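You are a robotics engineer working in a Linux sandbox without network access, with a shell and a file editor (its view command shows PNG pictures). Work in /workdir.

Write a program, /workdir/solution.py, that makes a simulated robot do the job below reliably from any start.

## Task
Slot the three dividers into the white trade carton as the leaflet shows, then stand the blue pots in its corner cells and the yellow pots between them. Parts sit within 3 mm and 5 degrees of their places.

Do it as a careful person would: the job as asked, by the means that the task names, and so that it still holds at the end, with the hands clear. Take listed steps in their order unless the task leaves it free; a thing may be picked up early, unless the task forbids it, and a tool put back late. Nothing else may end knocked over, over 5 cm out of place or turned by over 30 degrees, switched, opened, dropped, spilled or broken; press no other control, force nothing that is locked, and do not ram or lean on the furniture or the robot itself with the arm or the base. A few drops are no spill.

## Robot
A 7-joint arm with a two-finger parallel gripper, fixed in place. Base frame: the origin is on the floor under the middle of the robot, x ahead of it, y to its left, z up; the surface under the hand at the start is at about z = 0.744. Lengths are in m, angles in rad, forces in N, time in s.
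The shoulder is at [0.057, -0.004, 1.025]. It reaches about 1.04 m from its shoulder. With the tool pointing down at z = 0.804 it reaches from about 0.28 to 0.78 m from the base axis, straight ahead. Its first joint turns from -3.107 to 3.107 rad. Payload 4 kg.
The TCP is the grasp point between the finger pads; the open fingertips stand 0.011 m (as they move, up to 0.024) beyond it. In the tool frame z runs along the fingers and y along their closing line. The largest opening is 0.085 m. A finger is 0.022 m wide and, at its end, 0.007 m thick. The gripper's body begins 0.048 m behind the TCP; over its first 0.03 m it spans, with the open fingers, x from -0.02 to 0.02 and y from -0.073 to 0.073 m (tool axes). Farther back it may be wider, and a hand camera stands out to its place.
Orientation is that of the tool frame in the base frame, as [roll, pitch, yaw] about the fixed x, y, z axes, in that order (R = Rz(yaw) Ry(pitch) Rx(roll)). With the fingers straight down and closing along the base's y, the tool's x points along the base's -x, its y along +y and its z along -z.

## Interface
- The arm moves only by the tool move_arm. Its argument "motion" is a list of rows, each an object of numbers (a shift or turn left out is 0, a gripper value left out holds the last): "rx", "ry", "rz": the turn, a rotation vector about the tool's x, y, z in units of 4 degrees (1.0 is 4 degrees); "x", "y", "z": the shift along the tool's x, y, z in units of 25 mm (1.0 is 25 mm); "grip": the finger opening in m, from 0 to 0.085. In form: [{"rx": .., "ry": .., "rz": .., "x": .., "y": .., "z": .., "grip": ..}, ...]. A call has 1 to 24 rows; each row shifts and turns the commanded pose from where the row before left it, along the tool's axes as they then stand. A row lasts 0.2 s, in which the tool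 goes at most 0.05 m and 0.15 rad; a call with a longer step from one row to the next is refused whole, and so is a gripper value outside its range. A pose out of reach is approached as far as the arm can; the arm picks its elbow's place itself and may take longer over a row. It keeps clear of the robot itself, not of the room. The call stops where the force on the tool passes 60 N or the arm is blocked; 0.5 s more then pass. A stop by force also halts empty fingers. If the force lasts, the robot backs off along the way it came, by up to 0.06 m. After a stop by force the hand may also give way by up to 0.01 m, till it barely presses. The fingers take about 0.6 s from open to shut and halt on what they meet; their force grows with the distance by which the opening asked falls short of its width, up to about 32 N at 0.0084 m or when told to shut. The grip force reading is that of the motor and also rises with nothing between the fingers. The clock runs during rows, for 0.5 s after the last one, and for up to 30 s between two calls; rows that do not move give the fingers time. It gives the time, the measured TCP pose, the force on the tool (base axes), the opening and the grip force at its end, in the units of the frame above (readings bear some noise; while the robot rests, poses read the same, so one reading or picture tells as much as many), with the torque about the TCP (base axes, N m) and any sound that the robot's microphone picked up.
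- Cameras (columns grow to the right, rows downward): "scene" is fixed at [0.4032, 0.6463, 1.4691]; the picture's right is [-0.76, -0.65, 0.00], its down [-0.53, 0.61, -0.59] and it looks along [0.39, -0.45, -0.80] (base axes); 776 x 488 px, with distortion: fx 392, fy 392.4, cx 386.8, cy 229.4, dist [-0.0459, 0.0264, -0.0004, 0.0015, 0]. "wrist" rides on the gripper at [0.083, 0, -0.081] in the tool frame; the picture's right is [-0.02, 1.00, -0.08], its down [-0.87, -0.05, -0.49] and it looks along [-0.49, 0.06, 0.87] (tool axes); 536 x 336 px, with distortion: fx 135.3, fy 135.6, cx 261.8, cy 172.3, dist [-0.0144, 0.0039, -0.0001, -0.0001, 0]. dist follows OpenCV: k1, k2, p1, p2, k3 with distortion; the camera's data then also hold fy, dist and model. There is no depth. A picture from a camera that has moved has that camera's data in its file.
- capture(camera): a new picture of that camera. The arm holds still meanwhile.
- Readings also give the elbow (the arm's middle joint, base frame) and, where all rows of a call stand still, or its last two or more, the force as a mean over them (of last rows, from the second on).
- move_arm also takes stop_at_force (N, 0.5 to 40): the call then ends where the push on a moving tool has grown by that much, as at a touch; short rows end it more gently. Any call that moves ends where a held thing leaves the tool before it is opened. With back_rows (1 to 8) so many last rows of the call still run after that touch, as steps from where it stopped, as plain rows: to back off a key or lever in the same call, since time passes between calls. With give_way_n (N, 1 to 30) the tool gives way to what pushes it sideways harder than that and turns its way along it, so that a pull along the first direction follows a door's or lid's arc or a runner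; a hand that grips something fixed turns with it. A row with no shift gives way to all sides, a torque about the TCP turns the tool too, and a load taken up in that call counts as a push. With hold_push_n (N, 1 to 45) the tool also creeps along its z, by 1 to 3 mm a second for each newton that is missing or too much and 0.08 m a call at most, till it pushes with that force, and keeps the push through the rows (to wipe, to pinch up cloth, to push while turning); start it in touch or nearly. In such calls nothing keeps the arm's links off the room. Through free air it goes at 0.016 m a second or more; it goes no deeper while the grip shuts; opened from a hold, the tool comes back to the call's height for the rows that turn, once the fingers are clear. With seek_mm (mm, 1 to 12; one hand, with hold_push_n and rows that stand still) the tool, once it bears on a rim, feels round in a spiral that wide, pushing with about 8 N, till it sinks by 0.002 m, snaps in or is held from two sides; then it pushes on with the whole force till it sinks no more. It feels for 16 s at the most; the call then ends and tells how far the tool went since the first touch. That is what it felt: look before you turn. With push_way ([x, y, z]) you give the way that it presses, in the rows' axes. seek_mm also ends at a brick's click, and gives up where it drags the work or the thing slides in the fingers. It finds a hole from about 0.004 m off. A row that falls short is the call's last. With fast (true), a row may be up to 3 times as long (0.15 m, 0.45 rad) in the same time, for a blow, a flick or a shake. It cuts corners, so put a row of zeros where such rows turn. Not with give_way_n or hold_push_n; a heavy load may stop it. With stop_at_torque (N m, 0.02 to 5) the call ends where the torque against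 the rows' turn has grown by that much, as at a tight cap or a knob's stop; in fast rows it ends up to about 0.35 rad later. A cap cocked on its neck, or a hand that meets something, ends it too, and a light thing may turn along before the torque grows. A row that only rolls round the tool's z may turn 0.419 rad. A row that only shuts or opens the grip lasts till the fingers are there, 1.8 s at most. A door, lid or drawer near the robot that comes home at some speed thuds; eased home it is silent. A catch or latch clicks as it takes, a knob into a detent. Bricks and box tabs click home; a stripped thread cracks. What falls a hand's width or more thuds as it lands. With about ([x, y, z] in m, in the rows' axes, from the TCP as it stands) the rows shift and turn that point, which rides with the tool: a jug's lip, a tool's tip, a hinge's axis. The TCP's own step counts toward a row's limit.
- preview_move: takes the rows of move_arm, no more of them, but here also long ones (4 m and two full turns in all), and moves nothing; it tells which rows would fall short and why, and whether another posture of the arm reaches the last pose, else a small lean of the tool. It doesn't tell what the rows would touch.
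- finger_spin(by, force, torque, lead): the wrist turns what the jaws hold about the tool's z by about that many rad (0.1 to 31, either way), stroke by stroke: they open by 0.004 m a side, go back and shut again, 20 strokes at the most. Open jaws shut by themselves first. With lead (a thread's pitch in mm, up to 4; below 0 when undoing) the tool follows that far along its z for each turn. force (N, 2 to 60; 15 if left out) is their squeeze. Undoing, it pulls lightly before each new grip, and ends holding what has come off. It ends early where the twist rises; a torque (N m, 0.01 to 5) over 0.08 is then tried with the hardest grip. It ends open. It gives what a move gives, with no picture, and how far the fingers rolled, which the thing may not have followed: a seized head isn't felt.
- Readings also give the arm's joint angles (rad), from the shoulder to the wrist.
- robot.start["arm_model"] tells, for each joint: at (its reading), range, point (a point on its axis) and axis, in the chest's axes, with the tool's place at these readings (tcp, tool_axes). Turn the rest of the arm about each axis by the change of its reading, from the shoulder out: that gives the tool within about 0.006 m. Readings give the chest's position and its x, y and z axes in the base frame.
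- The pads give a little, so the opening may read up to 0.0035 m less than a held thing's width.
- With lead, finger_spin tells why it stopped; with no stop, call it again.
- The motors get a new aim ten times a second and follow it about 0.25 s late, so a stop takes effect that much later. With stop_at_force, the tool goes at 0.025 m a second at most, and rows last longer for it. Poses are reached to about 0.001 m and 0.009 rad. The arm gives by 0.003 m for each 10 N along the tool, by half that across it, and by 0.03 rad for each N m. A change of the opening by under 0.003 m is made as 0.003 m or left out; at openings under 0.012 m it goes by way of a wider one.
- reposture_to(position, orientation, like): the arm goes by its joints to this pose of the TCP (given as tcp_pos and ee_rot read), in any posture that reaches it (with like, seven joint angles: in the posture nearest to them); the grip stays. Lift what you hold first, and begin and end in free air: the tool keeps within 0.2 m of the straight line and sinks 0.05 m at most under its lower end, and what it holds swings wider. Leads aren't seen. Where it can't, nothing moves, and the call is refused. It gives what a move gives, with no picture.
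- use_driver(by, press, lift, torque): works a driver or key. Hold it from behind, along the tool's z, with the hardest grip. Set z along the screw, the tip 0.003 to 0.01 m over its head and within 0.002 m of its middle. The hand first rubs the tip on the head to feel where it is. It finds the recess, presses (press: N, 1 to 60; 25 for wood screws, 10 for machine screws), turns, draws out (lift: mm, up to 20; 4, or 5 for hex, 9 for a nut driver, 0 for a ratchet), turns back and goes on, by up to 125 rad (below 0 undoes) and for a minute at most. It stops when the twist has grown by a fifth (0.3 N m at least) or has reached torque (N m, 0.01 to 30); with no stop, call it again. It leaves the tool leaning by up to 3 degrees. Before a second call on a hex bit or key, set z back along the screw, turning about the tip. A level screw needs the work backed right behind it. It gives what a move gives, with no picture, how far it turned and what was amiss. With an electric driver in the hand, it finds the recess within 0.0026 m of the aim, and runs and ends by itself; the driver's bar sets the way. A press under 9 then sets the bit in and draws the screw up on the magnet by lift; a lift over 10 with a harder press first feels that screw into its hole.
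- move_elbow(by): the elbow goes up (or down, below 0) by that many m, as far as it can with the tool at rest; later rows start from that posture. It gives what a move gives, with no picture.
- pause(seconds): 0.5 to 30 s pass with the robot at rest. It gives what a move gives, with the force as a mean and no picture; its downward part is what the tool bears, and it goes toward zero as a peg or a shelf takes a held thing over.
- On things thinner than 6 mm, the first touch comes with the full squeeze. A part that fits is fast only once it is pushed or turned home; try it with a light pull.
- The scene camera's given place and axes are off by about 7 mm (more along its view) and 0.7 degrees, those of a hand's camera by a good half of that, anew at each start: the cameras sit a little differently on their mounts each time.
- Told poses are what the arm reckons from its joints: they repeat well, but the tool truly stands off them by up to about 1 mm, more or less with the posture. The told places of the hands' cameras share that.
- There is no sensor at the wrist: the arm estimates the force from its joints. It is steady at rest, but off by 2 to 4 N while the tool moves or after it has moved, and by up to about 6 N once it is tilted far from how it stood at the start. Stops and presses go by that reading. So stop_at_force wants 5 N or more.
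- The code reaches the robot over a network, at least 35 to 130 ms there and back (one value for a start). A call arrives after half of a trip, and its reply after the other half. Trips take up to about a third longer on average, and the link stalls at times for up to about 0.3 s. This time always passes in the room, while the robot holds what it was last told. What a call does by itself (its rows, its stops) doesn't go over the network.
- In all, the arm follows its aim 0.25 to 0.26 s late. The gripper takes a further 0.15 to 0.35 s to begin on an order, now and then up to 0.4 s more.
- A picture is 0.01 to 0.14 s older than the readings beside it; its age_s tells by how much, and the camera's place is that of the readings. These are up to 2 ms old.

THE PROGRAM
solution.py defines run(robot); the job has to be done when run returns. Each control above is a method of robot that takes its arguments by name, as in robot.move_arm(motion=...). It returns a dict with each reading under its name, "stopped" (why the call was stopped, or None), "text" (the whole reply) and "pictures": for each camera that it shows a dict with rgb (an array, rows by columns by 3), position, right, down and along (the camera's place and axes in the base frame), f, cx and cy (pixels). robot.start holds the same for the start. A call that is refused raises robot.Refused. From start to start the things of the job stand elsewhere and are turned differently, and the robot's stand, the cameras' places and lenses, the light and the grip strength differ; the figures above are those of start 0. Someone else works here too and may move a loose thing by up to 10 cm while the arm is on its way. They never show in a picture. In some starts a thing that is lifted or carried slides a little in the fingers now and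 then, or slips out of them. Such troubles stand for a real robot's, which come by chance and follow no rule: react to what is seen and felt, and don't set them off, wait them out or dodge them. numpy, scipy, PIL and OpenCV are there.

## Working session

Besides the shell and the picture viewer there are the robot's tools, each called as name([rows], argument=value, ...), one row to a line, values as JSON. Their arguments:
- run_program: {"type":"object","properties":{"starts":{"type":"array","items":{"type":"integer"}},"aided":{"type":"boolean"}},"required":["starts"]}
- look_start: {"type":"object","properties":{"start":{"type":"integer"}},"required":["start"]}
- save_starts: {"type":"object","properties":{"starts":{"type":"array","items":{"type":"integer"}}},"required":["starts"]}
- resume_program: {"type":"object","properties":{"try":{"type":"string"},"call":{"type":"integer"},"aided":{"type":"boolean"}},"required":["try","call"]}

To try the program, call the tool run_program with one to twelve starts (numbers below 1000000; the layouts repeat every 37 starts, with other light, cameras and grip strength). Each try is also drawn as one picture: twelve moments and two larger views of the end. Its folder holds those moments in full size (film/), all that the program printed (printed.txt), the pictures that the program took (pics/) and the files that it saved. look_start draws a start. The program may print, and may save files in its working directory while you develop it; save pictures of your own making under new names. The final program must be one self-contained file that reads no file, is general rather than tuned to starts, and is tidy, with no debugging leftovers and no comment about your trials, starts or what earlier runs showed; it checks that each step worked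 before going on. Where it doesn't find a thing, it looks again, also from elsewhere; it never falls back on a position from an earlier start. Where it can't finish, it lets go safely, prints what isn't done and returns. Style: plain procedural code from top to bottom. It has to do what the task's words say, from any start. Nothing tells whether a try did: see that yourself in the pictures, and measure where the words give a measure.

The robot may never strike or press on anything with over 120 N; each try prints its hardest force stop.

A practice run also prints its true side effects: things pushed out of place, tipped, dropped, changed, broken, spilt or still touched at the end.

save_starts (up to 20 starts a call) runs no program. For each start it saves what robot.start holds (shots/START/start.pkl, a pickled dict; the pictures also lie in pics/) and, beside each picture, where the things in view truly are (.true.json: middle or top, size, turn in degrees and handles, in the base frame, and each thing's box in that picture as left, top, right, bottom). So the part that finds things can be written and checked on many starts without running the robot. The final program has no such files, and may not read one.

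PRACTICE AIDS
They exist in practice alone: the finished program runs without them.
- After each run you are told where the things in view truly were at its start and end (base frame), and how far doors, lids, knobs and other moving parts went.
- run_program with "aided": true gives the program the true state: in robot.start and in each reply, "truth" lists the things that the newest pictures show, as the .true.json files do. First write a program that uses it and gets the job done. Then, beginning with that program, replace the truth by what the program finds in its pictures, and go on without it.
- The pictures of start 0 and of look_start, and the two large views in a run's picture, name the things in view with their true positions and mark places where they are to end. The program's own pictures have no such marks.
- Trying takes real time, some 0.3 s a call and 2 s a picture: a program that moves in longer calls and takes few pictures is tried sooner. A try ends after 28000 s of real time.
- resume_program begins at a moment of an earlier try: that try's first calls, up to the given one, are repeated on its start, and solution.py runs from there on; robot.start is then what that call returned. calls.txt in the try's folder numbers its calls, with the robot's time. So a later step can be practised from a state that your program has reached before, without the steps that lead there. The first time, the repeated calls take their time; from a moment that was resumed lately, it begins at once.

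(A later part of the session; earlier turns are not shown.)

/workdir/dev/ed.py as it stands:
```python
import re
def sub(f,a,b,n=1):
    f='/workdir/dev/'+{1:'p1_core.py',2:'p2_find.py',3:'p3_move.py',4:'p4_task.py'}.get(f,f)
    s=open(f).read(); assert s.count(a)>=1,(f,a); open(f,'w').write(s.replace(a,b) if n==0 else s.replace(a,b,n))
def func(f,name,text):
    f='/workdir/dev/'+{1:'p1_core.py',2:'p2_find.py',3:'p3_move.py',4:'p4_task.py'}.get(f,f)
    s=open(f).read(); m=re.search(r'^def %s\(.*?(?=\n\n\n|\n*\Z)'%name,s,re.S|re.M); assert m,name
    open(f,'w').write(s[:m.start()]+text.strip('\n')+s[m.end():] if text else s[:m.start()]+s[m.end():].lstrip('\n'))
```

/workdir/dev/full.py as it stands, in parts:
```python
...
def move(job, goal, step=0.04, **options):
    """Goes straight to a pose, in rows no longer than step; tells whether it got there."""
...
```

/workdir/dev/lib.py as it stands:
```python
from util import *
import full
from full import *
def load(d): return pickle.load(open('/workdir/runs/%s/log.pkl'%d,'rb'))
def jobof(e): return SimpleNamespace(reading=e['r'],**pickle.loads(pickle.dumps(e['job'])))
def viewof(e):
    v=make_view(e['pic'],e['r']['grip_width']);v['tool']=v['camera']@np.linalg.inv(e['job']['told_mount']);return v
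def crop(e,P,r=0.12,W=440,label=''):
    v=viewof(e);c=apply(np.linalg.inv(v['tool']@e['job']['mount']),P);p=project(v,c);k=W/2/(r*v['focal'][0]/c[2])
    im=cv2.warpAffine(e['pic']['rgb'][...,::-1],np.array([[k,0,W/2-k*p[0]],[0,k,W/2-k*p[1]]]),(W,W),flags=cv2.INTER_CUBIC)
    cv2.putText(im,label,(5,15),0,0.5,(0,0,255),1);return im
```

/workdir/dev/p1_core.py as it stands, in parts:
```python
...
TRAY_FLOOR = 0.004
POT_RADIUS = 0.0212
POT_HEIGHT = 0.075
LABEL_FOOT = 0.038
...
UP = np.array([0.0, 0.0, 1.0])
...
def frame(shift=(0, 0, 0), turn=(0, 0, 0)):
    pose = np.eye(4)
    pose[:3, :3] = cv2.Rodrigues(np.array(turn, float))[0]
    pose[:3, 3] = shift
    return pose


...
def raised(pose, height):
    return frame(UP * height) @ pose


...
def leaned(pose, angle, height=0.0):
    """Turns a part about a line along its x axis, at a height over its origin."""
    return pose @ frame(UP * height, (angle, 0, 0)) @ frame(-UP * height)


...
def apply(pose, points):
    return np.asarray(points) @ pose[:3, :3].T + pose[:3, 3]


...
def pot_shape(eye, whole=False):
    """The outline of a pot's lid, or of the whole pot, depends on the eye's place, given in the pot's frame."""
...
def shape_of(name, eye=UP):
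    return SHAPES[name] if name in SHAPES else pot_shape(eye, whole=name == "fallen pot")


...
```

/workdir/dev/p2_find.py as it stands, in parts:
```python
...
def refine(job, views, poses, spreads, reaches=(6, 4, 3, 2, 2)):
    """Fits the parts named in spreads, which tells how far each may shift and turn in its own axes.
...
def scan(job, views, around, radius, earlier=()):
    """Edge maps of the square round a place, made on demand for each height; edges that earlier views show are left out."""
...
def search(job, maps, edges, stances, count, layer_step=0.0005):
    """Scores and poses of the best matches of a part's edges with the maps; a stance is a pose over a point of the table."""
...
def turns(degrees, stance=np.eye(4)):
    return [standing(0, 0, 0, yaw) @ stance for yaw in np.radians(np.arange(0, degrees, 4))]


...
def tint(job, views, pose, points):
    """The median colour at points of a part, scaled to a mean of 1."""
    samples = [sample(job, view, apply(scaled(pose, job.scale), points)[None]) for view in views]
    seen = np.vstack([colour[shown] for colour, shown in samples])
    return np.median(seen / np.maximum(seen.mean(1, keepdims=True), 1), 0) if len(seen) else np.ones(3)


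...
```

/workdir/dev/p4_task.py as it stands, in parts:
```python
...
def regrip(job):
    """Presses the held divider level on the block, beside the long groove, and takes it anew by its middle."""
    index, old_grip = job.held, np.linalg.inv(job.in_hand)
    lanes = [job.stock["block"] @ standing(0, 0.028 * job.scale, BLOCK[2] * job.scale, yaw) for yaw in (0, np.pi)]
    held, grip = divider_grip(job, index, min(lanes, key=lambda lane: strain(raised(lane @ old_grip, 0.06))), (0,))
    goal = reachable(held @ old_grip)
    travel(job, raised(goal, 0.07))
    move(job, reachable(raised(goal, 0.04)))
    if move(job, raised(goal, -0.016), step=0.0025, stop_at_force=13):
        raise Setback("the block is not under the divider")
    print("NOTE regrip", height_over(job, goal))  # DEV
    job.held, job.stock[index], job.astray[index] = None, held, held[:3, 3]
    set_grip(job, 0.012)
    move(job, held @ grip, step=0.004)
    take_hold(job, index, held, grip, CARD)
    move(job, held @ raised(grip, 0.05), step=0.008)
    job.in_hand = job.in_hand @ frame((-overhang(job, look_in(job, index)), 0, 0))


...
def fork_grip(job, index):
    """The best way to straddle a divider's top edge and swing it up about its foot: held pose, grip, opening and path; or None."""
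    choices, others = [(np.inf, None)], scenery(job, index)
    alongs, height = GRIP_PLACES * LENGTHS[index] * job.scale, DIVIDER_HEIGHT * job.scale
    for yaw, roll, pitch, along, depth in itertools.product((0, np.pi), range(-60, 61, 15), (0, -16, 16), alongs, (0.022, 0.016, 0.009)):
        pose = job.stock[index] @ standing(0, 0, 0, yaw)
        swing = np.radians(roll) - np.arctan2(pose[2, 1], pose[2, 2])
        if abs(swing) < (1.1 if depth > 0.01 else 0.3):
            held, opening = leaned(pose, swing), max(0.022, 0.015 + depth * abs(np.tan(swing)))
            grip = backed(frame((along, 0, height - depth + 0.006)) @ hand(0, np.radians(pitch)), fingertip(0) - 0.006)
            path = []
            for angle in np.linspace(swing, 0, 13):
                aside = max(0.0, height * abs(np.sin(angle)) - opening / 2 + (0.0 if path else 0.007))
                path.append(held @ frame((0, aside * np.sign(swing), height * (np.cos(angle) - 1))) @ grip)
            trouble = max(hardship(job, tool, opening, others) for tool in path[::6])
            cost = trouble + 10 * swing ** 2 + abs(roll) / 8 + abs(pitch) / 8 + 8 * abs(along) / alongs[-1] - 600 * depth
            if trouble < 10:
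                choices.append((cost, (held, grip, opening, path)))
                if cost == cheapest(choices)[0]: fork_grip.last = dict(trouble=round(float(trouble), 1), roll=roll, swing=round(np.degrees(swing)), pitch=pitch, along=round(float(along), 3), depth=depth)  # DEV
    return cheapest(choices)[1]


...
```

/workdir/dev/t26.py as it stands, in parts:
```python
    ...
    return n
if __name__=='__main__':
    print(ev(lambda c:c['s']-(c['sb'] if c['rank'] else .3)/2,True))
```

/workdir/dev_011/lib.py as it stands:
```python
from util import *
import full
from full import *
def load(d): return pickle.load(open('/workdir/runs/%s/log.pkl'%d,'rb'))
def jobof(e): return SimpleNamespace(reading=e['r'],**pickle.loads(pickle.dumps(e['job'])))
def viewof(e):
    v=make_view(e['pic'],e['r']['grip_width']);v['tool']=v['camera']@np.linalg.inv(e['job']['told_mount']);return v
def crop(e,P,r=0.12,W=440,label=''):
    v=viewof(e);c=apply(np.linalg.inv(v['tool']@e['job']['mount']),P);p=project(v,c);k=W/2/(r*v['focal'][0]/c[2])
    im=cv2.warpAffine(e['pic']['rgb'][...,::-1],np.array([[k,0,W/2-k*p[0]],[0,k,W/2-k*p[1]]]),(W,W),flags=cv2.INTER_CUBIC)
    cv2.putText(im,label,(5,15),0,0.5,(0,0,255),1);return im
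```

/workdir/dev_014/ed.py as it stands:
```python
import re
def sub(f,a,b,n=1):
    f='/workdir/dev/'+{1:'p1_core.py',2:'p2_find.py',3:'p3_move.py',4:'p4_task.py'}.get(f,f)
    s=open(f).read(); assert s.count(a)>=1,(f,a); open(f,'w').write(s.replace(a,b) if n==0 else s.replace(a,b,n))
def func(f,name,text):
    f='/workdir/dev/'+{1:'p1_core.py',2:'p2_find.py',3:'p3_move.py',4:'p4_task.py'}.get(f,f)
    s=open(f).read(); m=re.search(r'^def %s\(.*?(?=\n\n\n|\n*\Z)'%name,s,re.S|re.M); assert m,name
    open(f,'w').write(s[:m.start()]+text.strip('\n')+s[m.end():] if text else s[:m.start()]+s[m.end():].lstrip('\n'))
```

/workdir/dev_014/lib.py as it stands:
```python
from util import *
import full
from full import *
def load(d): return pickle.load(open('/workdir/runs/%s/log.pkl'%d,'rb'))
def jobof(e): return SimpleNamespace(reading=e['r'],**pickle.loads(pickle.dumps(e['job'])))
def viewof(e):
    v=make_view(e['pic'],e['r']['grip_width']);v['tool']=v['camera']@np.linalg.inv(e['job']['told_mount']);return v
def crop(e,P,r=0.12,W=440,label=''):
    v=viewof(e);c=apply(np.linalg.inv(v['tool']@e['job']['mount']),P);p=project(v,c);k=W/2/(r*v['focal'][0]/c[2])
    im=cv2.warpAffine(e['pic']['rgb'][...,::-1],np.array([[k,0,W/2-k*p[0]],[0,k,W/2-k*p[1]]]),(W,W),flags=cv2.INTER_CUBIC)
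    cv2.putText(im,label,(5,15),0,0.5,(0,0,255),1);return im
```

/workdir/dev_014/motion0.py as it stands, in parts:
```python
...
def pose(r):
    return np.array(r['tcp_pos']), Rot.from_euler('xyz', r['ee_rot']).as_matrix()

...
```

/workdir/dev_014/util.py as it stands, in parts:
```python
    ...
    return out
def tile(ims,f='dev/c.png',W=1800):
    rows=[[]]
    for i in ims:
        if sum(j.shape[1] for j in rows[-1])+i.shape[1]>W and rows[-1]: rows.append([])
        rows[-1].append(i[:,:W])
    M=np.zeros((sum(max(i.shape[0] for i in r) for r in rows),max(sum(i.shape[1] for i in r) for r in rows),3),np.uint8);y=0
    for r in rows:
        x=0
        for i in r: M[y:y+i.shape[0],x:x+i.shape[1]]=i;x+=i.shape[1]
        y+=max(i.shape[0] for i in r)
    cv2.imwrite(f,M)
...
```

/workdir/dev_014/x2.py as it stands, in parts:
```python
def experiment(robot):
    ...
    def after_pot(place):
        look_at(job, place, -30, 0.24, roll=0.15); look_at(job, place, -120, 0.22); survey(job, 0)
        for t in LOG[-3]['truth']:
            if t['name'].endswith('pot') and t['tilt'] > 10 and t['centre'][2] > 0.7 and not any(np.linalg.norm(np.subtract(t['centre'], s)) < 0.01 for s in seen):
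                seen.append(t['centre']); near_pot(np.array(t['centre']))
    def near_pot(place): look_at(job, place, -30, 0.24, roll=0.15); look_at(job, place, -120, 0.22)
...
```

```bash
cd /workdir/dev; python - <<'E'
from ed import *
sub(4,"if move(job, raised(goal, -0.016), step=0.0025, stop_at_force=13):","if move(job, raised(goal, -0.023), step=0.0028, stop_at_force=13):")
sub(4,"if abs(swing) < (1.1 if depth > 0.01 else 0.3):","if abs(swing) < (0.3 if depth < 0.01 else 1.1 if pose[2, 2] > 0.25 else 0.65):")
E
cd ..; cat dev/slips.py; python dev/slips.py 2>&1 | cut -c1-220 | tail -40
```

```text
from lib import *
for d in sorted(sum([glob.glob('runs/%s_*'%a) for a in sys.argv[1:]],[])):
    try: M=pickle.load(open(d+'/moves.pkl','rb'))
    except Exception: continue
    last=None
    for m in M:
        T=[t for t in m.get('truth') or [] if t['name'].split()[-1] in('divider','pot')]
        if not T: continue
        P=toolpose(m);t=min(T,key=lambda t:np.linalg.norm(t['centre']-apply(P,[0,0,.03])))
        rel=apply(np.linalg.inv(P),t['centre'])*1000
        if m['tag'].endswith('grasp/set_grip'): last=(rel,t['tilt'],m['t'],P[:3,3],t['name']);continue
        if m['tag'].endswith('release/set_grip'): last=None
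        if last is None: continue
        if m['stopped'] and 'left the tool' in m['stopped']:
            t=min([t for t in T if t['name']==last[4]],key=lambda t:np.linalg.norm((t['centre']-P[:3,3])[:2]))
            print(d[5:],m['n'],'OUT',last[4],m['tag'][-30:],'dt %.1f'%(m['t']-last[2]),np.round((P[:3,3]-last[3])*1000),'->',np.round((t['centre']-last[3])*1000),t['tilt']);last=None;continue
        if np.linalg.norm(rel-last[0])>2.6 and not any(k in m['tag'] for k in('thread','jiggle','level','sway','tip_in')) and not m['tag'].endswith('slot_divider/move'):
            print(d[5:],m['n'],'slide',t['name'],m['tag'][-30:],'dt %.1f'%(m['t']-last[2]),np.round(rel-last[0],1),last[1],t['tilt'])
        last=(rel,t['tilt'],*last[2:])
```

```bash
cd /workdir; sed -i "s/m\['tag'\].endswith('grasp\/set_grip')/m['tag'].endswith(('grasp\/set_grip','take_hold\/set_grip'))/" dev/slips.py; python dev/slips.py 007 008 009 010 011 012 013 2>&1 | cut -c1-200 | grep pot; cat > dev/t28.py <<'E'
from lib import *
ims=[]
for d in sorted(glob.glob('runs/014_*/log.pkl')):
    L=load(d[5:-8]);seen=[]
    for i,e in enumerate(L):
        if 'near_pot' in e['tag']:
            for t in e['truth']:
                if t['name'].endswith('pot') and t['tilt']>10 and not any(np.linalg.norm(np.subtract(t['centre'],s))<.01 for s in seen):
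                    seen.append(t['centre']);ims.append(crop(e,t['centre'],0.13,300,d[9:-8]+' %d'%t['tilt']))
print(len(ims))
ims+= [np.zeros_like(ims[0])]*(-len(ims)%5)
cv2.imwrite('dev/c.png',np.vstack([np.hstack(ims[i:i+5]) for i in range(0,min(len(ims),20),5)]))
E
python dev/t28.py
```

```text
010_start2 170 slide yellow sleeve pot stand_pot/take_pot/move dt 2.0 [ 0.2 -0.   4.6] 0 0
010_start2 262 slide blue tab pot stand_pot/set_pot_down/move dt 13.7 [-0.2 -0.4  3.7] 0 0
010_start2 315 slide blue tab pot stand_pot/hover/move dt 8.9 [0.1 0.3 5.5] 0 0
010_start2 318 slide blue tab pot stand_pot/set_pot_down/move dt 13.6 [-0.3 -0.   6.1] 0 0
011_start7 377 OUT blue tab pot r/travel/rise/move_freely/move dt 3.6 [  1.   1. 110.] -> [ 16.  -5. -39.] 0
011_start7 389 OUT blue tab pot tempt/fill_cells/take_pot/move dt 2.1 [ 0. -0. 50.] -> [  2.   4. -37.] 0
012_start23 323 OUT blue tab pot tempt/fill_cells/take_pot/move dt 2.2 [ 0.  0. 51.] -> [ 30. -54. -50.] 100
0Traceback (most recent call last):
  File "/workdir/dev/t28.py", line 11, in <module>
    ims+= [np.zeros_like(ims[0])]*(-len(ims)%5)
                         ~~~^^^
IndexError: list index out of range
```

View /workdir/dev/c.png

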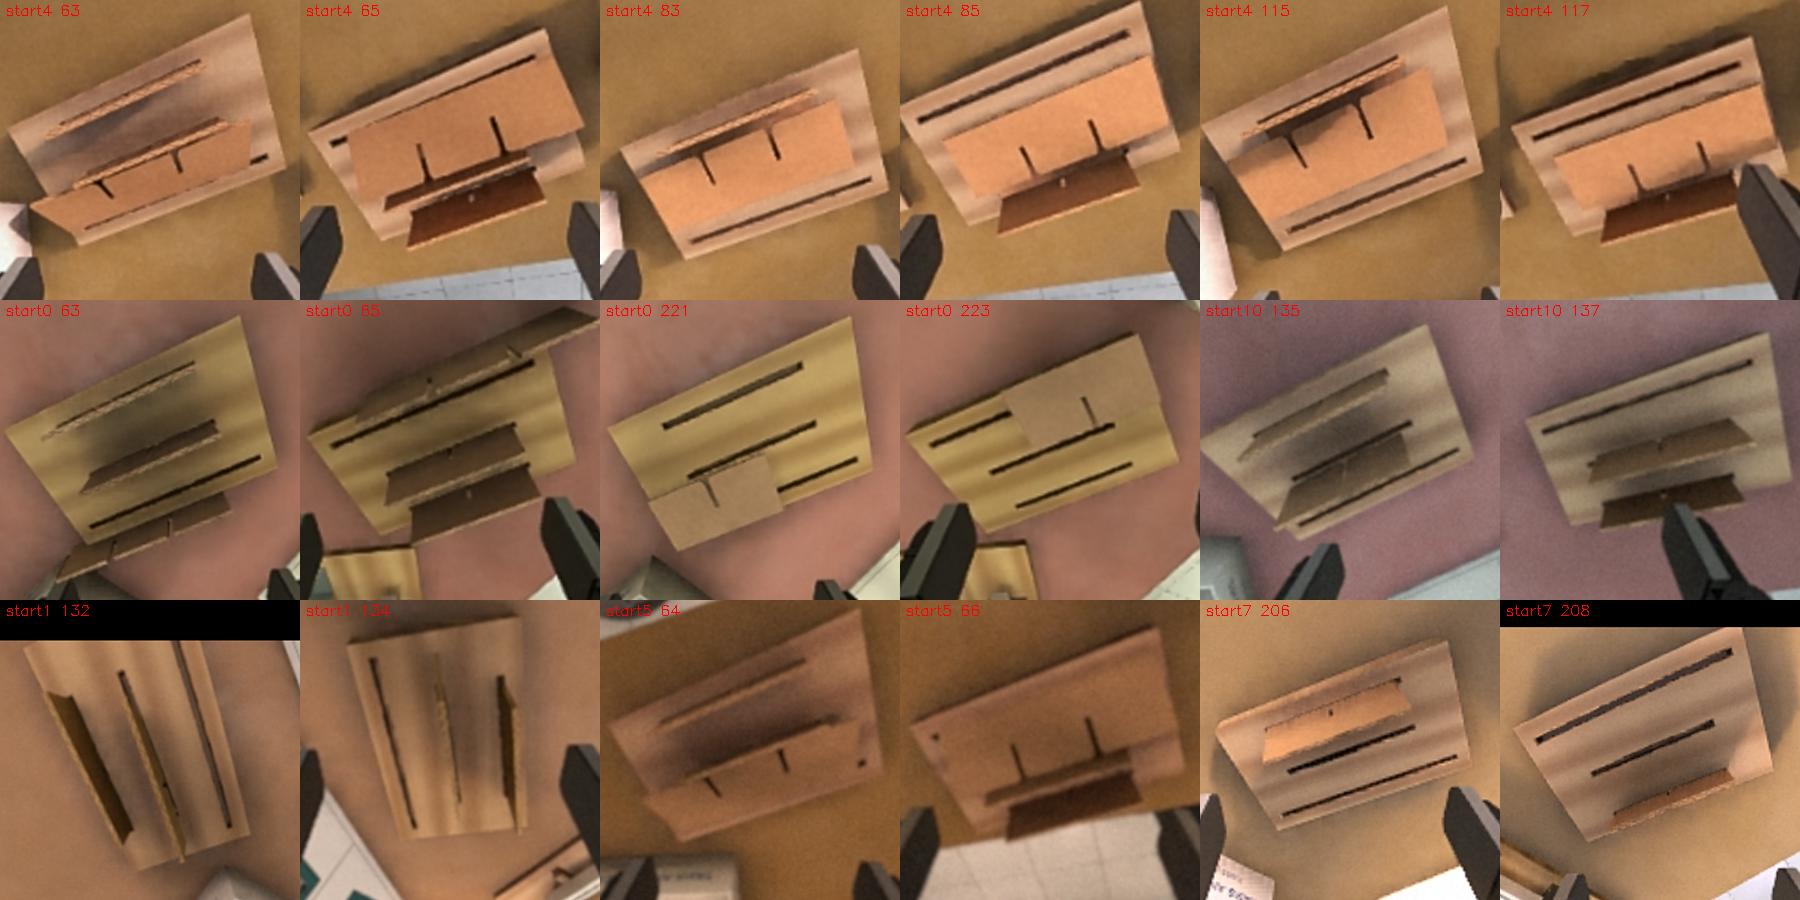

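```bash
cd /workdir; cat > dev/t28.py <<'E'
from lib import *
def cases():
  for d in sorted(glob.glob('runs/014_*/log.pkl')):
    L=load(d[5:-8])
    i=0
    while i<len(L)-1:
        if L[i]['tag']=='experiment/look_at' and L[i+1]['tag']=='experiment/look_at':
            yield d[9:-8]+':%d'%i,L[i:i+2],'close';i+=2
        elif L[i]['tag']=='experiment/survey':
            yield d[9:-8]+':%d'%i,L[i:i+3],'survey';i+=3
        else: i+=1
if __name__=='__main__':
  ims=[];seen=[]
  for name,E,kind in cases():
    e=E[0]
    for t in e['truth']:
        if t['name'].endswith('pot') and t['tilt']>10 and not any(np.linalg.norm(np.subtract(t['centre'],s))<.01 for s in seen):
            seen.append(t['centre']);ims.append(crop(e,t['centre'],0.13,300,name+' %d'%t['tilt']))
  print(len(ims))
  ims+= [np.zeros_like(ims[0])]*(-len(ims)%5)
  cv2.imwrite('dev/c.png',np.vstack([np.hstack(ims[i:i+5]) for i in range(0,min(len(ims),20),5)]))
E
python dev/t28.py
```

```text
12
```

View /workdir/dev/c.png

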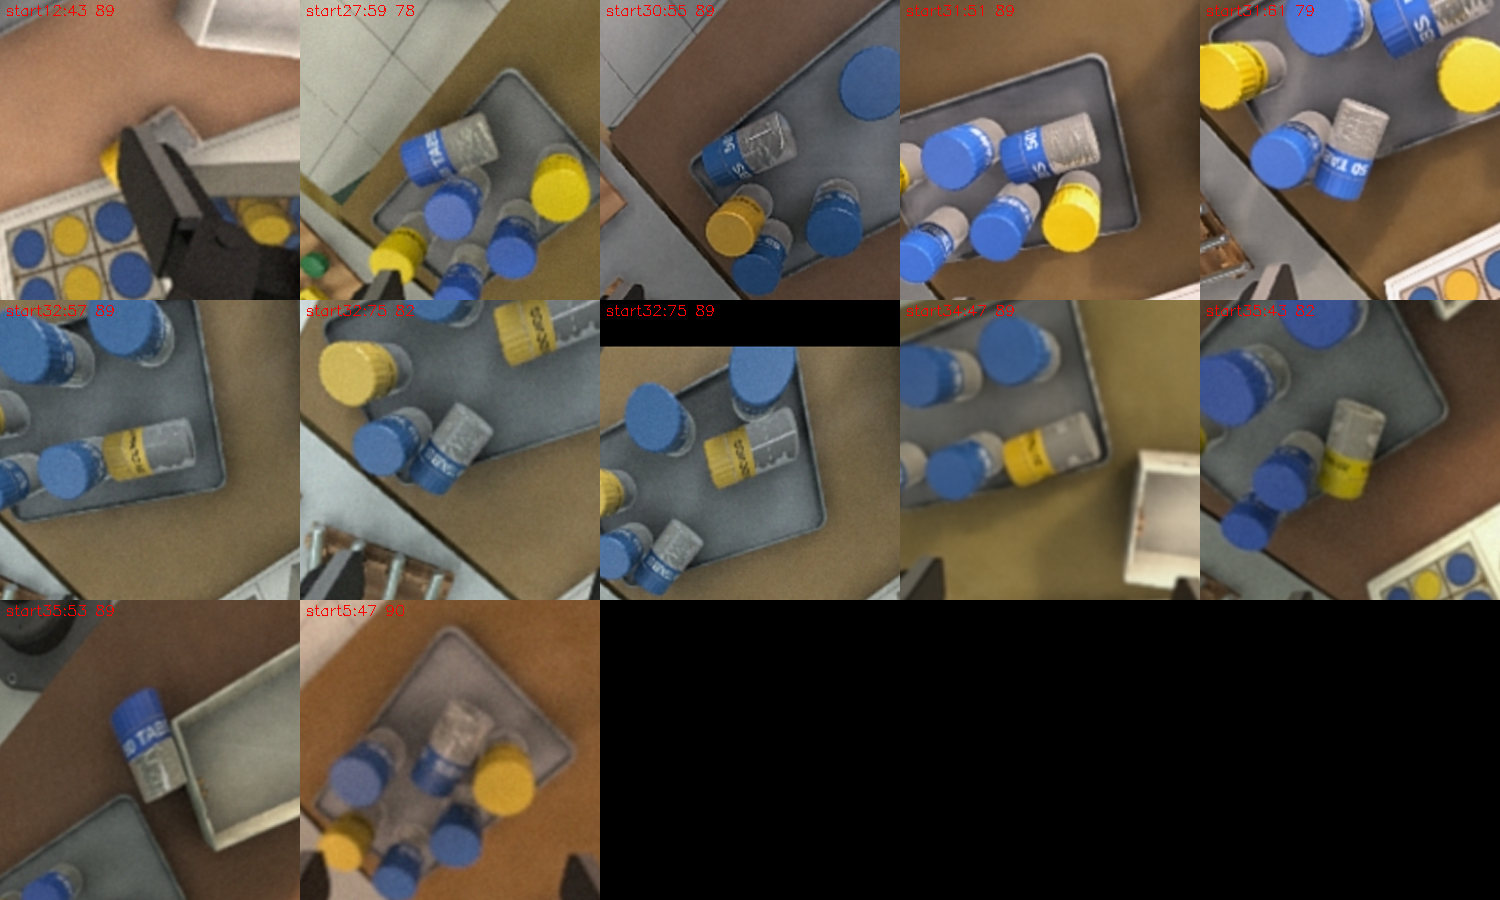

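```bash
cd /workdir; cat > dev/t29.py <<'E'
from t28 import *
import time
def cands(job,views,around,radius):
    outline = pot_shape((0, 1, LABEL_FOOT), whole=True)["edges"]
    outline = outline[outline[:, 1] > -0.001][::2]
    stance = raised(leaned(np.eye(4), np.pi / 2), TRAY_FLOOR + POT_RADIUS) @ frame(-UP * POT_HEIGHT / 2)
    out=[]
    for k,(sc, pose) in enumerate(search(job, scan(job, views, around, radius), outline, turns(180, stance), 24, 0.004)):
      for pose in (pose, pose @ frame(UP*POT_HEIGHT,(0,np.pi,0))):
        c=[tint(job, views, pose, [(x, 0.018, z) for x in (-0.008,0,0.008) for z in zs]) for zs in ((0.06,0.065,0.07),(0.008,0.016,0.024))]
        col=["blue" if blue - red > 0.25 else "yellow" if min(red, green) - blue > 0.2 else None for red,green,blue in c]
        if col[0] and np.linalg.norm(c[0]-c[1])>0.2:
            r=refine(job,views,{"fallen pot":pose},{"fallen pot":[0.004,0.003,0.004,0.1,0.1,0]},(4,3,2,2))
            out.append((k,sc,col,np.linalg.norm(c[0]-c[1]),r.shares["fallen pot"],r.poses["fallen pot"]))
    return out
for name,E,kind in cases():
    T={tuple(np.round(t['centre'],2)):t for e in E for t in e['truth'] if t['name'].endswith('pot') and t['tilt']>10}
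    T=list(T.values())
    if not T: continue
    job=jobof(E[0]);views=[viewof(e) for e in E]
    cam=views[1]['tool']@job.mount
    around,radius=((0.55,0.15),0.55) if kind=='survey' else (apply(views[1]['tool'],job.mount[:3,3]+0.22*np.array([-.2,0,.98])),0.16)
    T=[t for t in T if kind=='survey' or np.linalg.norm(np.subtract(t['centre'],around)[:2])<0.03]
    if not T: continue
    t0=time.time();C=cands(job,views,around,radius);o=[]
    for k,sc,col,dc,s,p in C:
        d,t=min(((np.linalg.norm(apply(p,UP*.0375*job.scale)-t['centre'])*1000,t) for t in T),key=lambda a:a[0])
        if d<15: o.append('TRUE r%d dc%.2f s%.2f e%.1f'%(k,dc,s,d))
        elif s>0.4: o.append('f(r%d dc%.2f s%.2f e%d)'%(k,dc,s,d))
    print(name,kind,len(T),'%.0fs'%(time.time()-t0),*o,flush=True)
E
python dev/t29.py
```

```text
start12:45 survey 1 13s f(r2 dc0.84 s0.50 e144) f(r2 dc1.14 s0.47 e145) f(r4 dc1.32 s0.58 e104) f(r4 dc1.30 s0.61 e101) TRUE r5 dc0.74 s0.57 e3.4 f(r11 dc0.61 s0.42 e75) f(r16 dc0.62 s0.44 e70)
start12:48 close 1 2s TRUE r0 dc0.77 s0.89 e3.6 f(r1 dc0.75 s0.51 e76) f(r1 dc0.88 s0.55 e75) f(r3 dc0.57 s0.45 e133) f(r7 dc0.44 s0.54 e39) f(r7 dc0.52 s0.59 e38) f(r8 dc0.64 s0.44 e32) f(r14 dc0.83 s0.42 e162) f(r22 dc0.64 s0.40 e72)
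start12:55 survey 1 13s f(r2 dc1.29 s0.61 e96) f(r2 dc1.30 s0.61 e101) TRUE r6 dc0.72 s0.67 e2.1 f(r7 dc0.83 s0.47 e145) f(r7 dc1.12 s0.50 e145) f(r8 dc0.43 s0.42 e78) f(r14 dc0.65 s0.46 e259)
start12:63 survey 1 13s TRUE r2 dc0.75 s0.58 e3.7 f(r3 dc1.29 s0.59 e96) f(r3 dc1.30 s0.60 e101) f(r6 dc0.44 s0.44 e77) f(r8 dc0.81 s0.47 e143) f(r8 dc1.13 s0.46 e144)
start27:61 survey 1 13s f(r4 dc0.65 s0.59 e225) f(r16 dc0.42 s0.56 e230) f(r18 dc0.30 s0.41 e347)
start27:64 close 1 2s TRUE r0 dc0.81 s0.89 e3.4 f(r3 dc0.94 s0.58 e38) f(r3 dc1.10 s0.53 e34) f(r4 dc1.37 s0.41 e113)
start30:57 survey 1 11s f(r0 dc0.44 s0.58 e262) f(r4 dc0.48 s0.41 e249) f(r5 dc0.44 s0.50 e301) f(r10 dc0.74 s0.48 e220) TRUE r13 dc0.75 s0.76 e5.6 f(r15 dc0.48 s0.41 e293) f(r17 dc0.72 s0.57 e192) f(r20 dc0.28 s0.42 e657) f(r22 dc0.25 s0.44 e482) f(r22 dc0.26 s0.42 e483)
start30:60 close 1 2s TRUE r0 dc0.71 s0.89 e5.5
start30:67 survey 1 13s f(r0 dc0.48 s0.54 e260) f(r4 dc0.48 s0.42 e260) f(r5 dc0.44 s0.43 e301) f(r10 dc0.76 s0.42 e214) TRUE r16 dc0.72 s0.78 e5.6 f(r18 dc0.72 s0.46 e193) f(r20 dc0.28 s0.42 e483) f(r22 dc0.24 s0.42 e657)
start31:51 close 1 3s TRUE r0 dc0.88 s0.84 e4.8 f(r1 dc0.68 s0.42 e39) f(r3 dc0.89 s0.46 e35) f(r7 dc0.27 s0.45 e38) f(r8 dc0.95 s0.47 e47) f(r15 dc0.80 s0.41 e116) f(r15 dc1.12 s0.40 e119) f(r20 dc0.90 s0.40 e55)
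start31:53 survey 1 15s f(r1 dc0.69 s0.48 e418) f(r2 dc0.36 s0.43 e403) f(r4 dc0.73 s0.40 e442) TRUE r6 dc0.86 s0.88 e2.9 f(r8 dc0.40 s0.40 e441) f(r11 dc0.79 s0.52 e361) f(r17 dc1.29 s0.71 e263) f(r17 dc1.33 s0.70 e261) f(r18 dc0.76 s0.50 e353) f(r20 dc1.30 s0.71 e245) f(r20 dc1.28 s0.71 e243)
start31:56 close 1 2s TRUE r0 dc0.88 s0.95 e4.1 f(r2 dc0.73 s0.47 e31) f(r4 dc0.90 s0.56 e35) f(r6 dc0.98 s0.51 e46) f(r10 dc0.43 s0.52 e37) f(r15 dc1.08 s0.41 e111)
start31:63 survey 2 15s f(r0 dc0.72 s0.47 e342) f(r2 dc0.40 s0.48 e320) TRUE r8 dc0.85 s0.85 e2.3 f(r11 dc0.83 s0.50 e304) f(r14 dc1.29 s0.68 e177) f(r14 dc1.32 s0.72 e175) f(r16 dc0.72 s0.47 e280) f(r18 dc0.20 s0.42 e393) f(r19 dc1.30 s0.73 e179) f(r19 dc1.28 s0.73 e176) f(r23 dc0.39 s0.52 e543)
start31:66 close 1 3s TRUE r0 dc0.87 s0.88 e3.6 f(r1 dc0.82 s0.71 e130) f(r4 dc1.34 s0.55 e165) f(r4 dc1.35 s0.60 e163) f(r5 dc0.57 s0.42 e179) f(r6 dc1.06 s0.43 e172) f(r8 dc1.36 s0.51 e164) f(r8 dc1.33 s0.46 e165) f(r11 dc0.69 s0.56 e99) f(r12 dc1.17 s0.50 e35) f(r12 dc1.01 s0.52 e36)
start32:59 survey 1 13s f(r0 dc0.21 s0.41 e225) TRUE r1 dc0.56 s0.88 e2.5 f(r2 dc0.65 s0.40 e211) f(r4 dc1.21 s0.45 e238) f(r4 dc1.21 s0.43 e239) f(r5 dc0.70 s0.47 e227) f(r7 dc1.00 s0.44 e136) f(r7 dc0.84 s0.43 e129) f(r13 dc1.21 s0.47 e255) f(r13 dc1.28 s0.47 e255)
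start32:62 close 1 2s TRUE r0 dc0.57 s0.94 e3.6 f(r1 dc0.34 s0.48 e36) f(r2 dc1.02 s0.64 e35) f(r2 dc0.99 s0.68 e33) f(r4 dc0.39 s0.47 e67) f(r5 dc0.23 s0.43 e171) f(r6 dc1.00 s0.44 e133) f(r7 dc0.33 s0.42 e194) f(r9 dc0.59 s0.41 e129)
start32:69 survey 1 13s TRUE r0 dc0.56 s0.82 e2.4 f(r2 dc0.85 s0.51 e136) f(r2 dc0.88 s0.46 e135) f(r4 dc1.23 s0.50 e237) f(r5 dc0.64 s0.41 e212) f(r7 dc0.82 s0.44 e243) f(r8 dc0.28 s0.41 e629) f(r13 dc1.08 s0.44 e256) f(r13 dc1.27 s0.47 e255) f(r15 dc0.97 s0.44 e204) f(r15 dc1.23 s0.45 e200) f(r19 dc0.21 s0.47 e578)
start32:77 survey 2 12s f(r0 dc0.22 s0.46 e20) f(r2 dc1.22 s0.47 e268) f(r2 dc1.21 s0.50 e273) f(r3 dc0.61 s0.45 e245) f(r6 dc0.88 s0.56 e69) f(r7 dc0.70 s0.44 e237) f(r8 dc0.83 s0.41 e257) f(r12 dc1.17 s0.47 e280) f(r12 dc1.27 s0.47 e281) TRUE r15 dc0.43 s0.64 e14.5 f(r17 dc1.11 s0.41 e216) f(r17 dc1.16 s0.45 e217)
start32:80 close 1 2s f(r0 dc0.53 s0.78 e128) TRUE r2 dc0.53 s0.92 e3.4 f(r4 dc0.22 s0.42 e163) f(r5 dc0.53 s0.62 e36) f(r5 dc0.60 s0.54 e34) f(r6 dc0.55 s0.48 e118) f(r7 dc0.37 s0.42 e143) f(r10 dc0.45 s0.41 e221) f(r16 dc0.36 s0.43 e187) f(r21 dc0.73 s0.41 e26)
start32:82 close 1 2s TRUE r0 dc0.56 s0.90 e3.0 f(r3 dc0.56 s0.48 e37) f(r4 dc0.32 s0.43 e35) f(r9 dc0.49 s0.48 e27) f(r17 dc0.58 s0.40 e33) f(r18 dc0.80 s0.42 e137) f(r18 dc0.87 s0.43 e136) f(r20 dc0.46 s0.46 e41)
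start34:47 close 1 2s TRUE r0 dc0.84 s0.82 e4.3 f(r5 dc1.32 s0.68 e35) f(r5 dc1.07 s0.53 e46) f(r15 dc0.68 s0.44 e90) f(r16 dc0.29 s0.44 e67)
start34:49 survey 1 14s TRUE r0 dc0.78 s0.78 e2.0 f(r6 dc0.41 s0.44 e336) f(r23 dc1.25 s0.52 e34) f(r23 dc1.23 s0.56 e34)
start34:52 close 1 2s TRUE r0 dc0.85 s0.93 e3.1 f(r2 dc1.50 s0.52 e39) f(r2 dc1.14 s0.56 e41) f(r8 dc0.93 s0.50 e166) f(r12 dc0.75 s0.56 e152) f(r16 dc0.56 s0.44 e66)
start34:59 survey 1 14s TRUE r0 dc0.77 s0.77 e3.5 f(r6 dc0.41 s0.43 e335) f(r21 dc1.26 s0.55 e34) f(r21 dc1.23 s0.53 e35)
start34:67 survey 1 14s TRUE r2 dc0.74 s0.76 e4.3 f(r9 dc0.41 s0.44 e339) f(r17 dc0.35 s0.44 e541)
start35:45 survey 1 14s f(r0 dc0.37 s0.59 e389) f(r1 dc0.55 s0.49 e376) f(r1 dc0.56 s0.48 e376) f(r4 dc0.41 s0.58 e414) f(r8 dc0.62 s0.54 e311) f(r9 dc0.29 s0.57 e539) f(r9 dc0.31 s0.62 e539) f(r11 dc0.21 s0.43 e639) f(r12 dc0.21 s0.53 e650) f(r14 dc1.27 s0.65 e176) f(r14 dc1.15 s0.68 e183) f(r17 dc0.66 s0.57 e341) f(r19 dc0.54 s0.43 e353)
start35:48 close 1 2s TRUE r0 dc0.86 s0.94 e4.1 f(r7 dc1.65 s0.44 e28) f(r7 dc1.62 s0.48 e28) f(r9 dc0.24 s0.55 e136)
start35:55 survey 2 14s f(r0 dc0.38 s0.59 e389) f(r1 dc0.56 s0.48 e380) f(r1 dc0.57 s0.44 e376) f(r4 dc0.21 s0.44 e480) f(r6 dc0.32 s0.57 e408) f(r6 dc0.31 s0.59 e408) f(r7 dc0.40 s0.60 e410) f(r10 dc0.21 s0.45 e498) TRUE r12 dc0.81 s0.78 e2.6 f(r15 dc1.26 s0.67 e177) f(r15 dc1.19 s0.70 e182) f(r19 dc0.63 s0.51 e312)
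start35:58 close 1 2s TRUE r0 dc0.76 s0.88 e2.7 f(r1 dc0.31 s0.45 e40) f(r2 dc0.42 s0.46 e187) f(r20 dc0.93 s0.41 e26) f(r21 dc0.71 s0.42 e174)
start35:65 survey 2 14s f(r0 dc0.40 s0.55 e391) f(r1 dc0.56 s0.48 e376) f(r1 dc0.57 s0.51 e376) f(r4 dc0.20 s0.46 e480) f(r7 dc0.42 s0.58 e416) f(r9 dc0.27 s0.59 e407) f(r9 dc0.28 s0.57 e408) f(r12 dc1.27 s0.65 e174) f(r12 dc1.23 s0.69 e179) TRUE r14 dc0.82 s0.79 e2.7 f(r16 dc0.61 s0.51 e313) f(r23 dc0.30 s0.40 e514) f(r23 dc0.22 s0.42 e516)
start5:49 survey 1 14s f(r0 dc0.35 s0.51 e303) f(r0 dc0.62 s0.47 e296) f(r1 dc0.44 s0.41 e337) f(r3 dc0.29 s0.45 e300) f(r4 dc0.22 s0.52 e329) f(r5 dc0.29 s0.41 e324) f(r12 dc0.38 s0.41 e290) f(r19 dc0.38 s0.43 e300) f(r20 dc0.50 s0.43 e269)
start5:52 close 1 2s TRUE r0 dc0.58 s0.70 e6.7 f(r6 dc0.64 s0.47 e30) f(r6 dc0.60 s0.42 e32) f(r8 dc0.44 s0.42 e32)
```

```bash
cd /workdir; cat > dev/t30.py <<'E'
from t28 import *
import time
def cands(job,views,around,radius):
    outline = pot_shape((0, 1, LABEL_FOOT), whole=True)["edges"]
    outline = outline[outline[:, 1] > -0.001][::2]
    stance = raised(leaned(np.eye(4), np.pi / 2), TRAY_FLOOR + POT_RADIUS) @ frame(-UP * POT_HEIGHT / 2)
    out=[]
    for k,(sc, pose) in enumerate(search(job, scan(job, views, around, radius), outline, turns(180, stance), 60 if radius>.3 else 20, 0.004)):
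      for pose in (pose, pose @ frame(UP*POT_HEIGHT,(0,np.pi,0))):
        tt=lambda pose:[tint(job, views, pose, [(x, 0.018, z) for x in (-0.008,0,0.008) for z in zs]) for zs in ((0.06,0.065,0.07),(0.008,0.016,0.024))]
        c=tt(pose)
        col=["blue" if blue - red > 0.25 else "yellow" if min(red, green) - blue > 0.2 else None for red,green,blue in c]
        if col[0] and np.linalg.norm(c[0]-c[1])>0.2:
            r=refine(job,views,{"fallen pot":pose},{"fallen pot":[0.004,0.003,0.004,0.1,0.1,0]},(4,3,2,2))
            out.append((k,sc,col,tt(r.poses["fallen pot"]),r.shares["fallen pot"],r.poses["fallen pot"]))
    return out
R=[]
for n,(name,E,kind) in enumerate(cases()):
    if int(name[5:].split(':')[0])%2!=int(sys.argv[1]): continue
    T={tuple(np.round(t['centre'],2)):t for e in E for t in e['truth'] if t['name'].endswith('pot') and t['tilt']>10}
    T=list(T.values())
    if not T: continue
    job=jobof(E[0]);views=[viewof(e) for e in E]
    around,radius=((0.55,0.15),0.55) if kind=='survey' else (apply(views[1]['tool'],job.mount[:3,3]+0.22*np.array([-.2,0,.98])),0.16)
    if not [t for t in T if kind=='survey' or np.linalg.norm(np.subtract(t['centre'],around)[:2])<0.03]: continue
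    R.append((name,kind,T,job.scale,cands(job,views,around,radius)))
pickle.dump(R,open('/tmp/fp%s.pkl'%sys.argv[1],'wb'))
E
python dev/t30.py 0 & python dev/t30.py 1; wait
cat > dev/t31.py <<'E'
from lib import *
np.set_printoptions(precision=2,suppress=True)
for name,kind,T,scale,C in sum([pickle.load(open('/tmp/fp%d.pkl'%i,'rb')) for i in (0,1)],[]):
    o=[]
    for k,sc,col,c,s,p in C:
        d,t=min(((np.linalg.norm(apply(p,UP*.0375*scale)-t['centre'])*1000,t) for t in T),key=lambda a:a[0])
        sat=[np.ptp(x) for x in c]
        if d<15: o.append('TRUE r%d %s %.2f %.2f s%.2f %s'%(k,col[0][0],*sat,s,np.round((apply(np.linalg.inv(p),t['centre'])-UP*.0375*scale)*1000,1)))
        elif s>0.5 and sat[0]>1.5*sat[1]: o.append('f(r%d %s %.2f %.2f s%.2f e%d)'%(k,col[0][0],*sat,s,d))
    print(name,kind,len(T),*o)
E
python dev/t31.py
```

```text
start12:45 survey 1 TRUE r5 y 1.10 0.08 s0.57 [ 0.1  3.2 -1.1]
start12:48 close 1 TRUE r0 y 1.14 0.08 s0.89 [ 0.3  3.5 -0.5] f(r7 y 1.14 0.49 s0.59 e38)
start12:55 survey 1 TRUE r6 y 1.10 0.10 s0.67 [-0.2  1.4 -1.5] f(r48 y 0.59 0.37 s0.56 e609)
start12:63 survey 1 TRUE r2 y 1.12 0.09 s0.58 [ 0.7  3.5 -1.1] f(r48 y 0.58 0.35 s0.51 e607)
start30:57 survey 1 f(r0 y 0.61 0.05 s0.58 e262) TRUE r13 b 1.03 0.02 s0.76 [-1.3  3.3 -4.3] f(r37 y 0.64 0.33 s0.52 e634) f(r52 b 0.88 0.10 s0.52 e272) f(r53 y 1.01 0.56 s0.62 e466)
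start30:60 close 1 TRUE r0 b 1.02 0.01 s0.89 [-0.8  5.1 -1.8]
start30:67 survey 1 f(r0 y 0.61 0.02 s0.54 e260) TRUE r16 b 1.03 0.02 s0.78 [-1.2  3.  -4.6] f(r46 y 1.01 0.56 s0.61 e467) f(r51 b 0.88 0.09 s0.51 e272)
start32:59 survey 1 TRUE r1 y 0.71 0.06 s0.88 [-1.3  1.9 -0.9] f(r42 b 0.58 0.04 s0.53 e530)
start32:62 close 1 TRUE r0 y 0.74 0.06 s0.94 [-0.4  3.5  0.8]
start32:69 survey 1 TRUE r0 y 0.71 0.06 s0.82 [-1.1  2.1 -0.7]
start32:77 survey 2 TRUE r15 b 0.77 0.08 s0.64 [ -0.2   4.7 -13.7]
start32:80 close 2 TRUE r0 y 0.71 0.06 s0.78 [0.8 6.  2. ] TRUE r2 b 0.88 0.06 s0.92 [-0.2  3.3  0.5]
start32:82 close 2 TRUE r0 y 0.75 0.05 s0.90 [-0.3  3.  -0.3]
start34:47 close 1 TRUE r0 y 1.33 0.19 s0.82 [-0.8  4.2  0.3] f(r5 y 1.27 0.18 s0.53 e46)
start34:49 survey 1 TRUE r0 y 1.26 0.20 s0.78 [-1.4  0.3  1.4] f(r23 y 1.20 0.52 s0.56 e34) f(r34 y 0.95 0.19 s0.55 e548) f(r36 y 1.17 0.28 s0.54 e536) f(r40 y 1.19 0.61 s0.57 e226) f(r47 y 0.58 0.16 s0.53 e337)
start34:52 close 1 TRUE r0 y 1.34 0.19 s0.93 [-0.9  2.7  1.3] f(r2 y 1.28 0.17 s0.56 e41) f(r12 b 0.73 0.07 s0.56 e152)
start34:59 survey 1 TRUE r0 y 1.25 0.20 s0.77 [-1.4  3.   1.3] f(r21 y 1.17 0.51 s0.53 e35) f(r35 y 1.28 0.67 s0.58 e223) f(r38 y 1.18 0.27 s0.57 e531) f(r40 y 1.28 0.66 s0.56 e239) f(r43 y 0.57 0.20 s0.54 e339) f(r45 y 1.19 0.57 s0.51 e251)
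start34:67 survey 1 TRUE r2 y 1.22 0.20 s0.76 [-0.7  3.9  1.8] f(r25 y 1.19 0.74 s0.52 e35) f(r33 y 1.27 0.68 s0.56 e221) f(r35 y 1.19 0.30 s0.50 e529) f(r40 y 1.25 0.69 s0.59 e243) f(r48 y 0.50 0.21 s0.54 e667) f(r56 y 1.22 0.56 s0.51 e249)
start27:61 survey 1 f(r16 y 0.73 0.10 s0.56 e230) TRUE r56 b 0.95 0.10 s0.51 [-2.2 -1.2  0.3]
start27:64 close 1 TRUE r0 b 1.01 0.11 s0.89 [-0.1  3.3 -0.1]
start31:51 close 1 TRUE r0 b 1.09 0.15 s0.84 [-0.   4.8 -0.4]
start31:53 survey 1 TRUE r6 b 1.01 0.15 s0.88 [-0.5  2.8  0.4] f(r27 y 0.81 0.26 s0.54 e544) f(r39 b 0.35 0.07 s0.51 e237)
start31:56 close 1 TRUE r0 b 1.09 0.15 s0.95 [0.2 4.1 0.2] f(r4 b 1.13 0.13 s0.56 e35) f(r6 y 1.29 0.05 s0.51 e46) f(r10 y 0.50 0.13 s0.52 e37)
start31:63 survey 2 TRUE r8 b 1.01 0.15 s0.85 [-0.5  2.2  0.6] f(r23 y 0.82 0.23 s0.52 e543) f(r39 b 0.42 0.08 s0.52 e190)
start31:66 close 2 TRUE r0 b 1.02 0.14 s0.88 [0.3 3.3 1.2] TRUE r1 b 0.96 0.12 s0.71 [2.1 6.2 2.2] f(r11 b 0.92 0.06 s0.56 e38)
start35:45 survey 1 f(r0 y 0.61 0.07 s0.59 e389) f(r4 y 0.61 0.08 s0.58 e414) f(r9 y 0.71 0.22 s0.57 e539) f(r14 y 0.91 0.27 s0.65 e176) f(r30 y 0.85 0.53 s0.56 e189) f(r46 y 0.56 0.10 s0.51 e360) f(r49 y 0.90 0.11 s0.56 e209)
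start35:48 close 1 TRUE r0 y 1.29 0.17 s0.94 [ 0.3  4.  -0.8] f(r9 y 0.48 0.15 s0.55 e136)
start35:55 survey 2 f(r0 y 0.60 0.10 s0.59 e389) f(r6 y 0.72 0.23 s0.57 e408) f(r7 y 0.62 0.08 s0.60 e410) TRUE r12 b 1.01 0.15 s0.78 [0.  2.5 0.7] f(r15 y 0.92 0.27 s0.67 e177) f(r26 y 1.05 0.51 s0.53 e241) f(r40 y 0.83 0.14 s0.57 e214)
start35:58 close 2 TRUE r0 b 0.86 0.13 s0.88 [-0.4  2.4  1.1]
start35:65 survey 2 f(r0 y 0.61 0.08 s0.55 e391) f(r7 y 0.62 0.08 s0.58 e416) f(r9 y 0.71 0.23 s0.59 e407) f(r12 y 0.92 0.29 s0.65 e174) TRUE r14 b 0.99 0.15 s0.79 [0.2 2.7 0.6] f(r24 y 1.04 0.51 s0.54 e237) f(r42 y 0.82 0.18 s0.55 e213)
start5:49 survey 1
start5:52 close 1 TRUE r0 b 0.54 0.29 s0.70 [ 0.4  6.7 -1. ]
```

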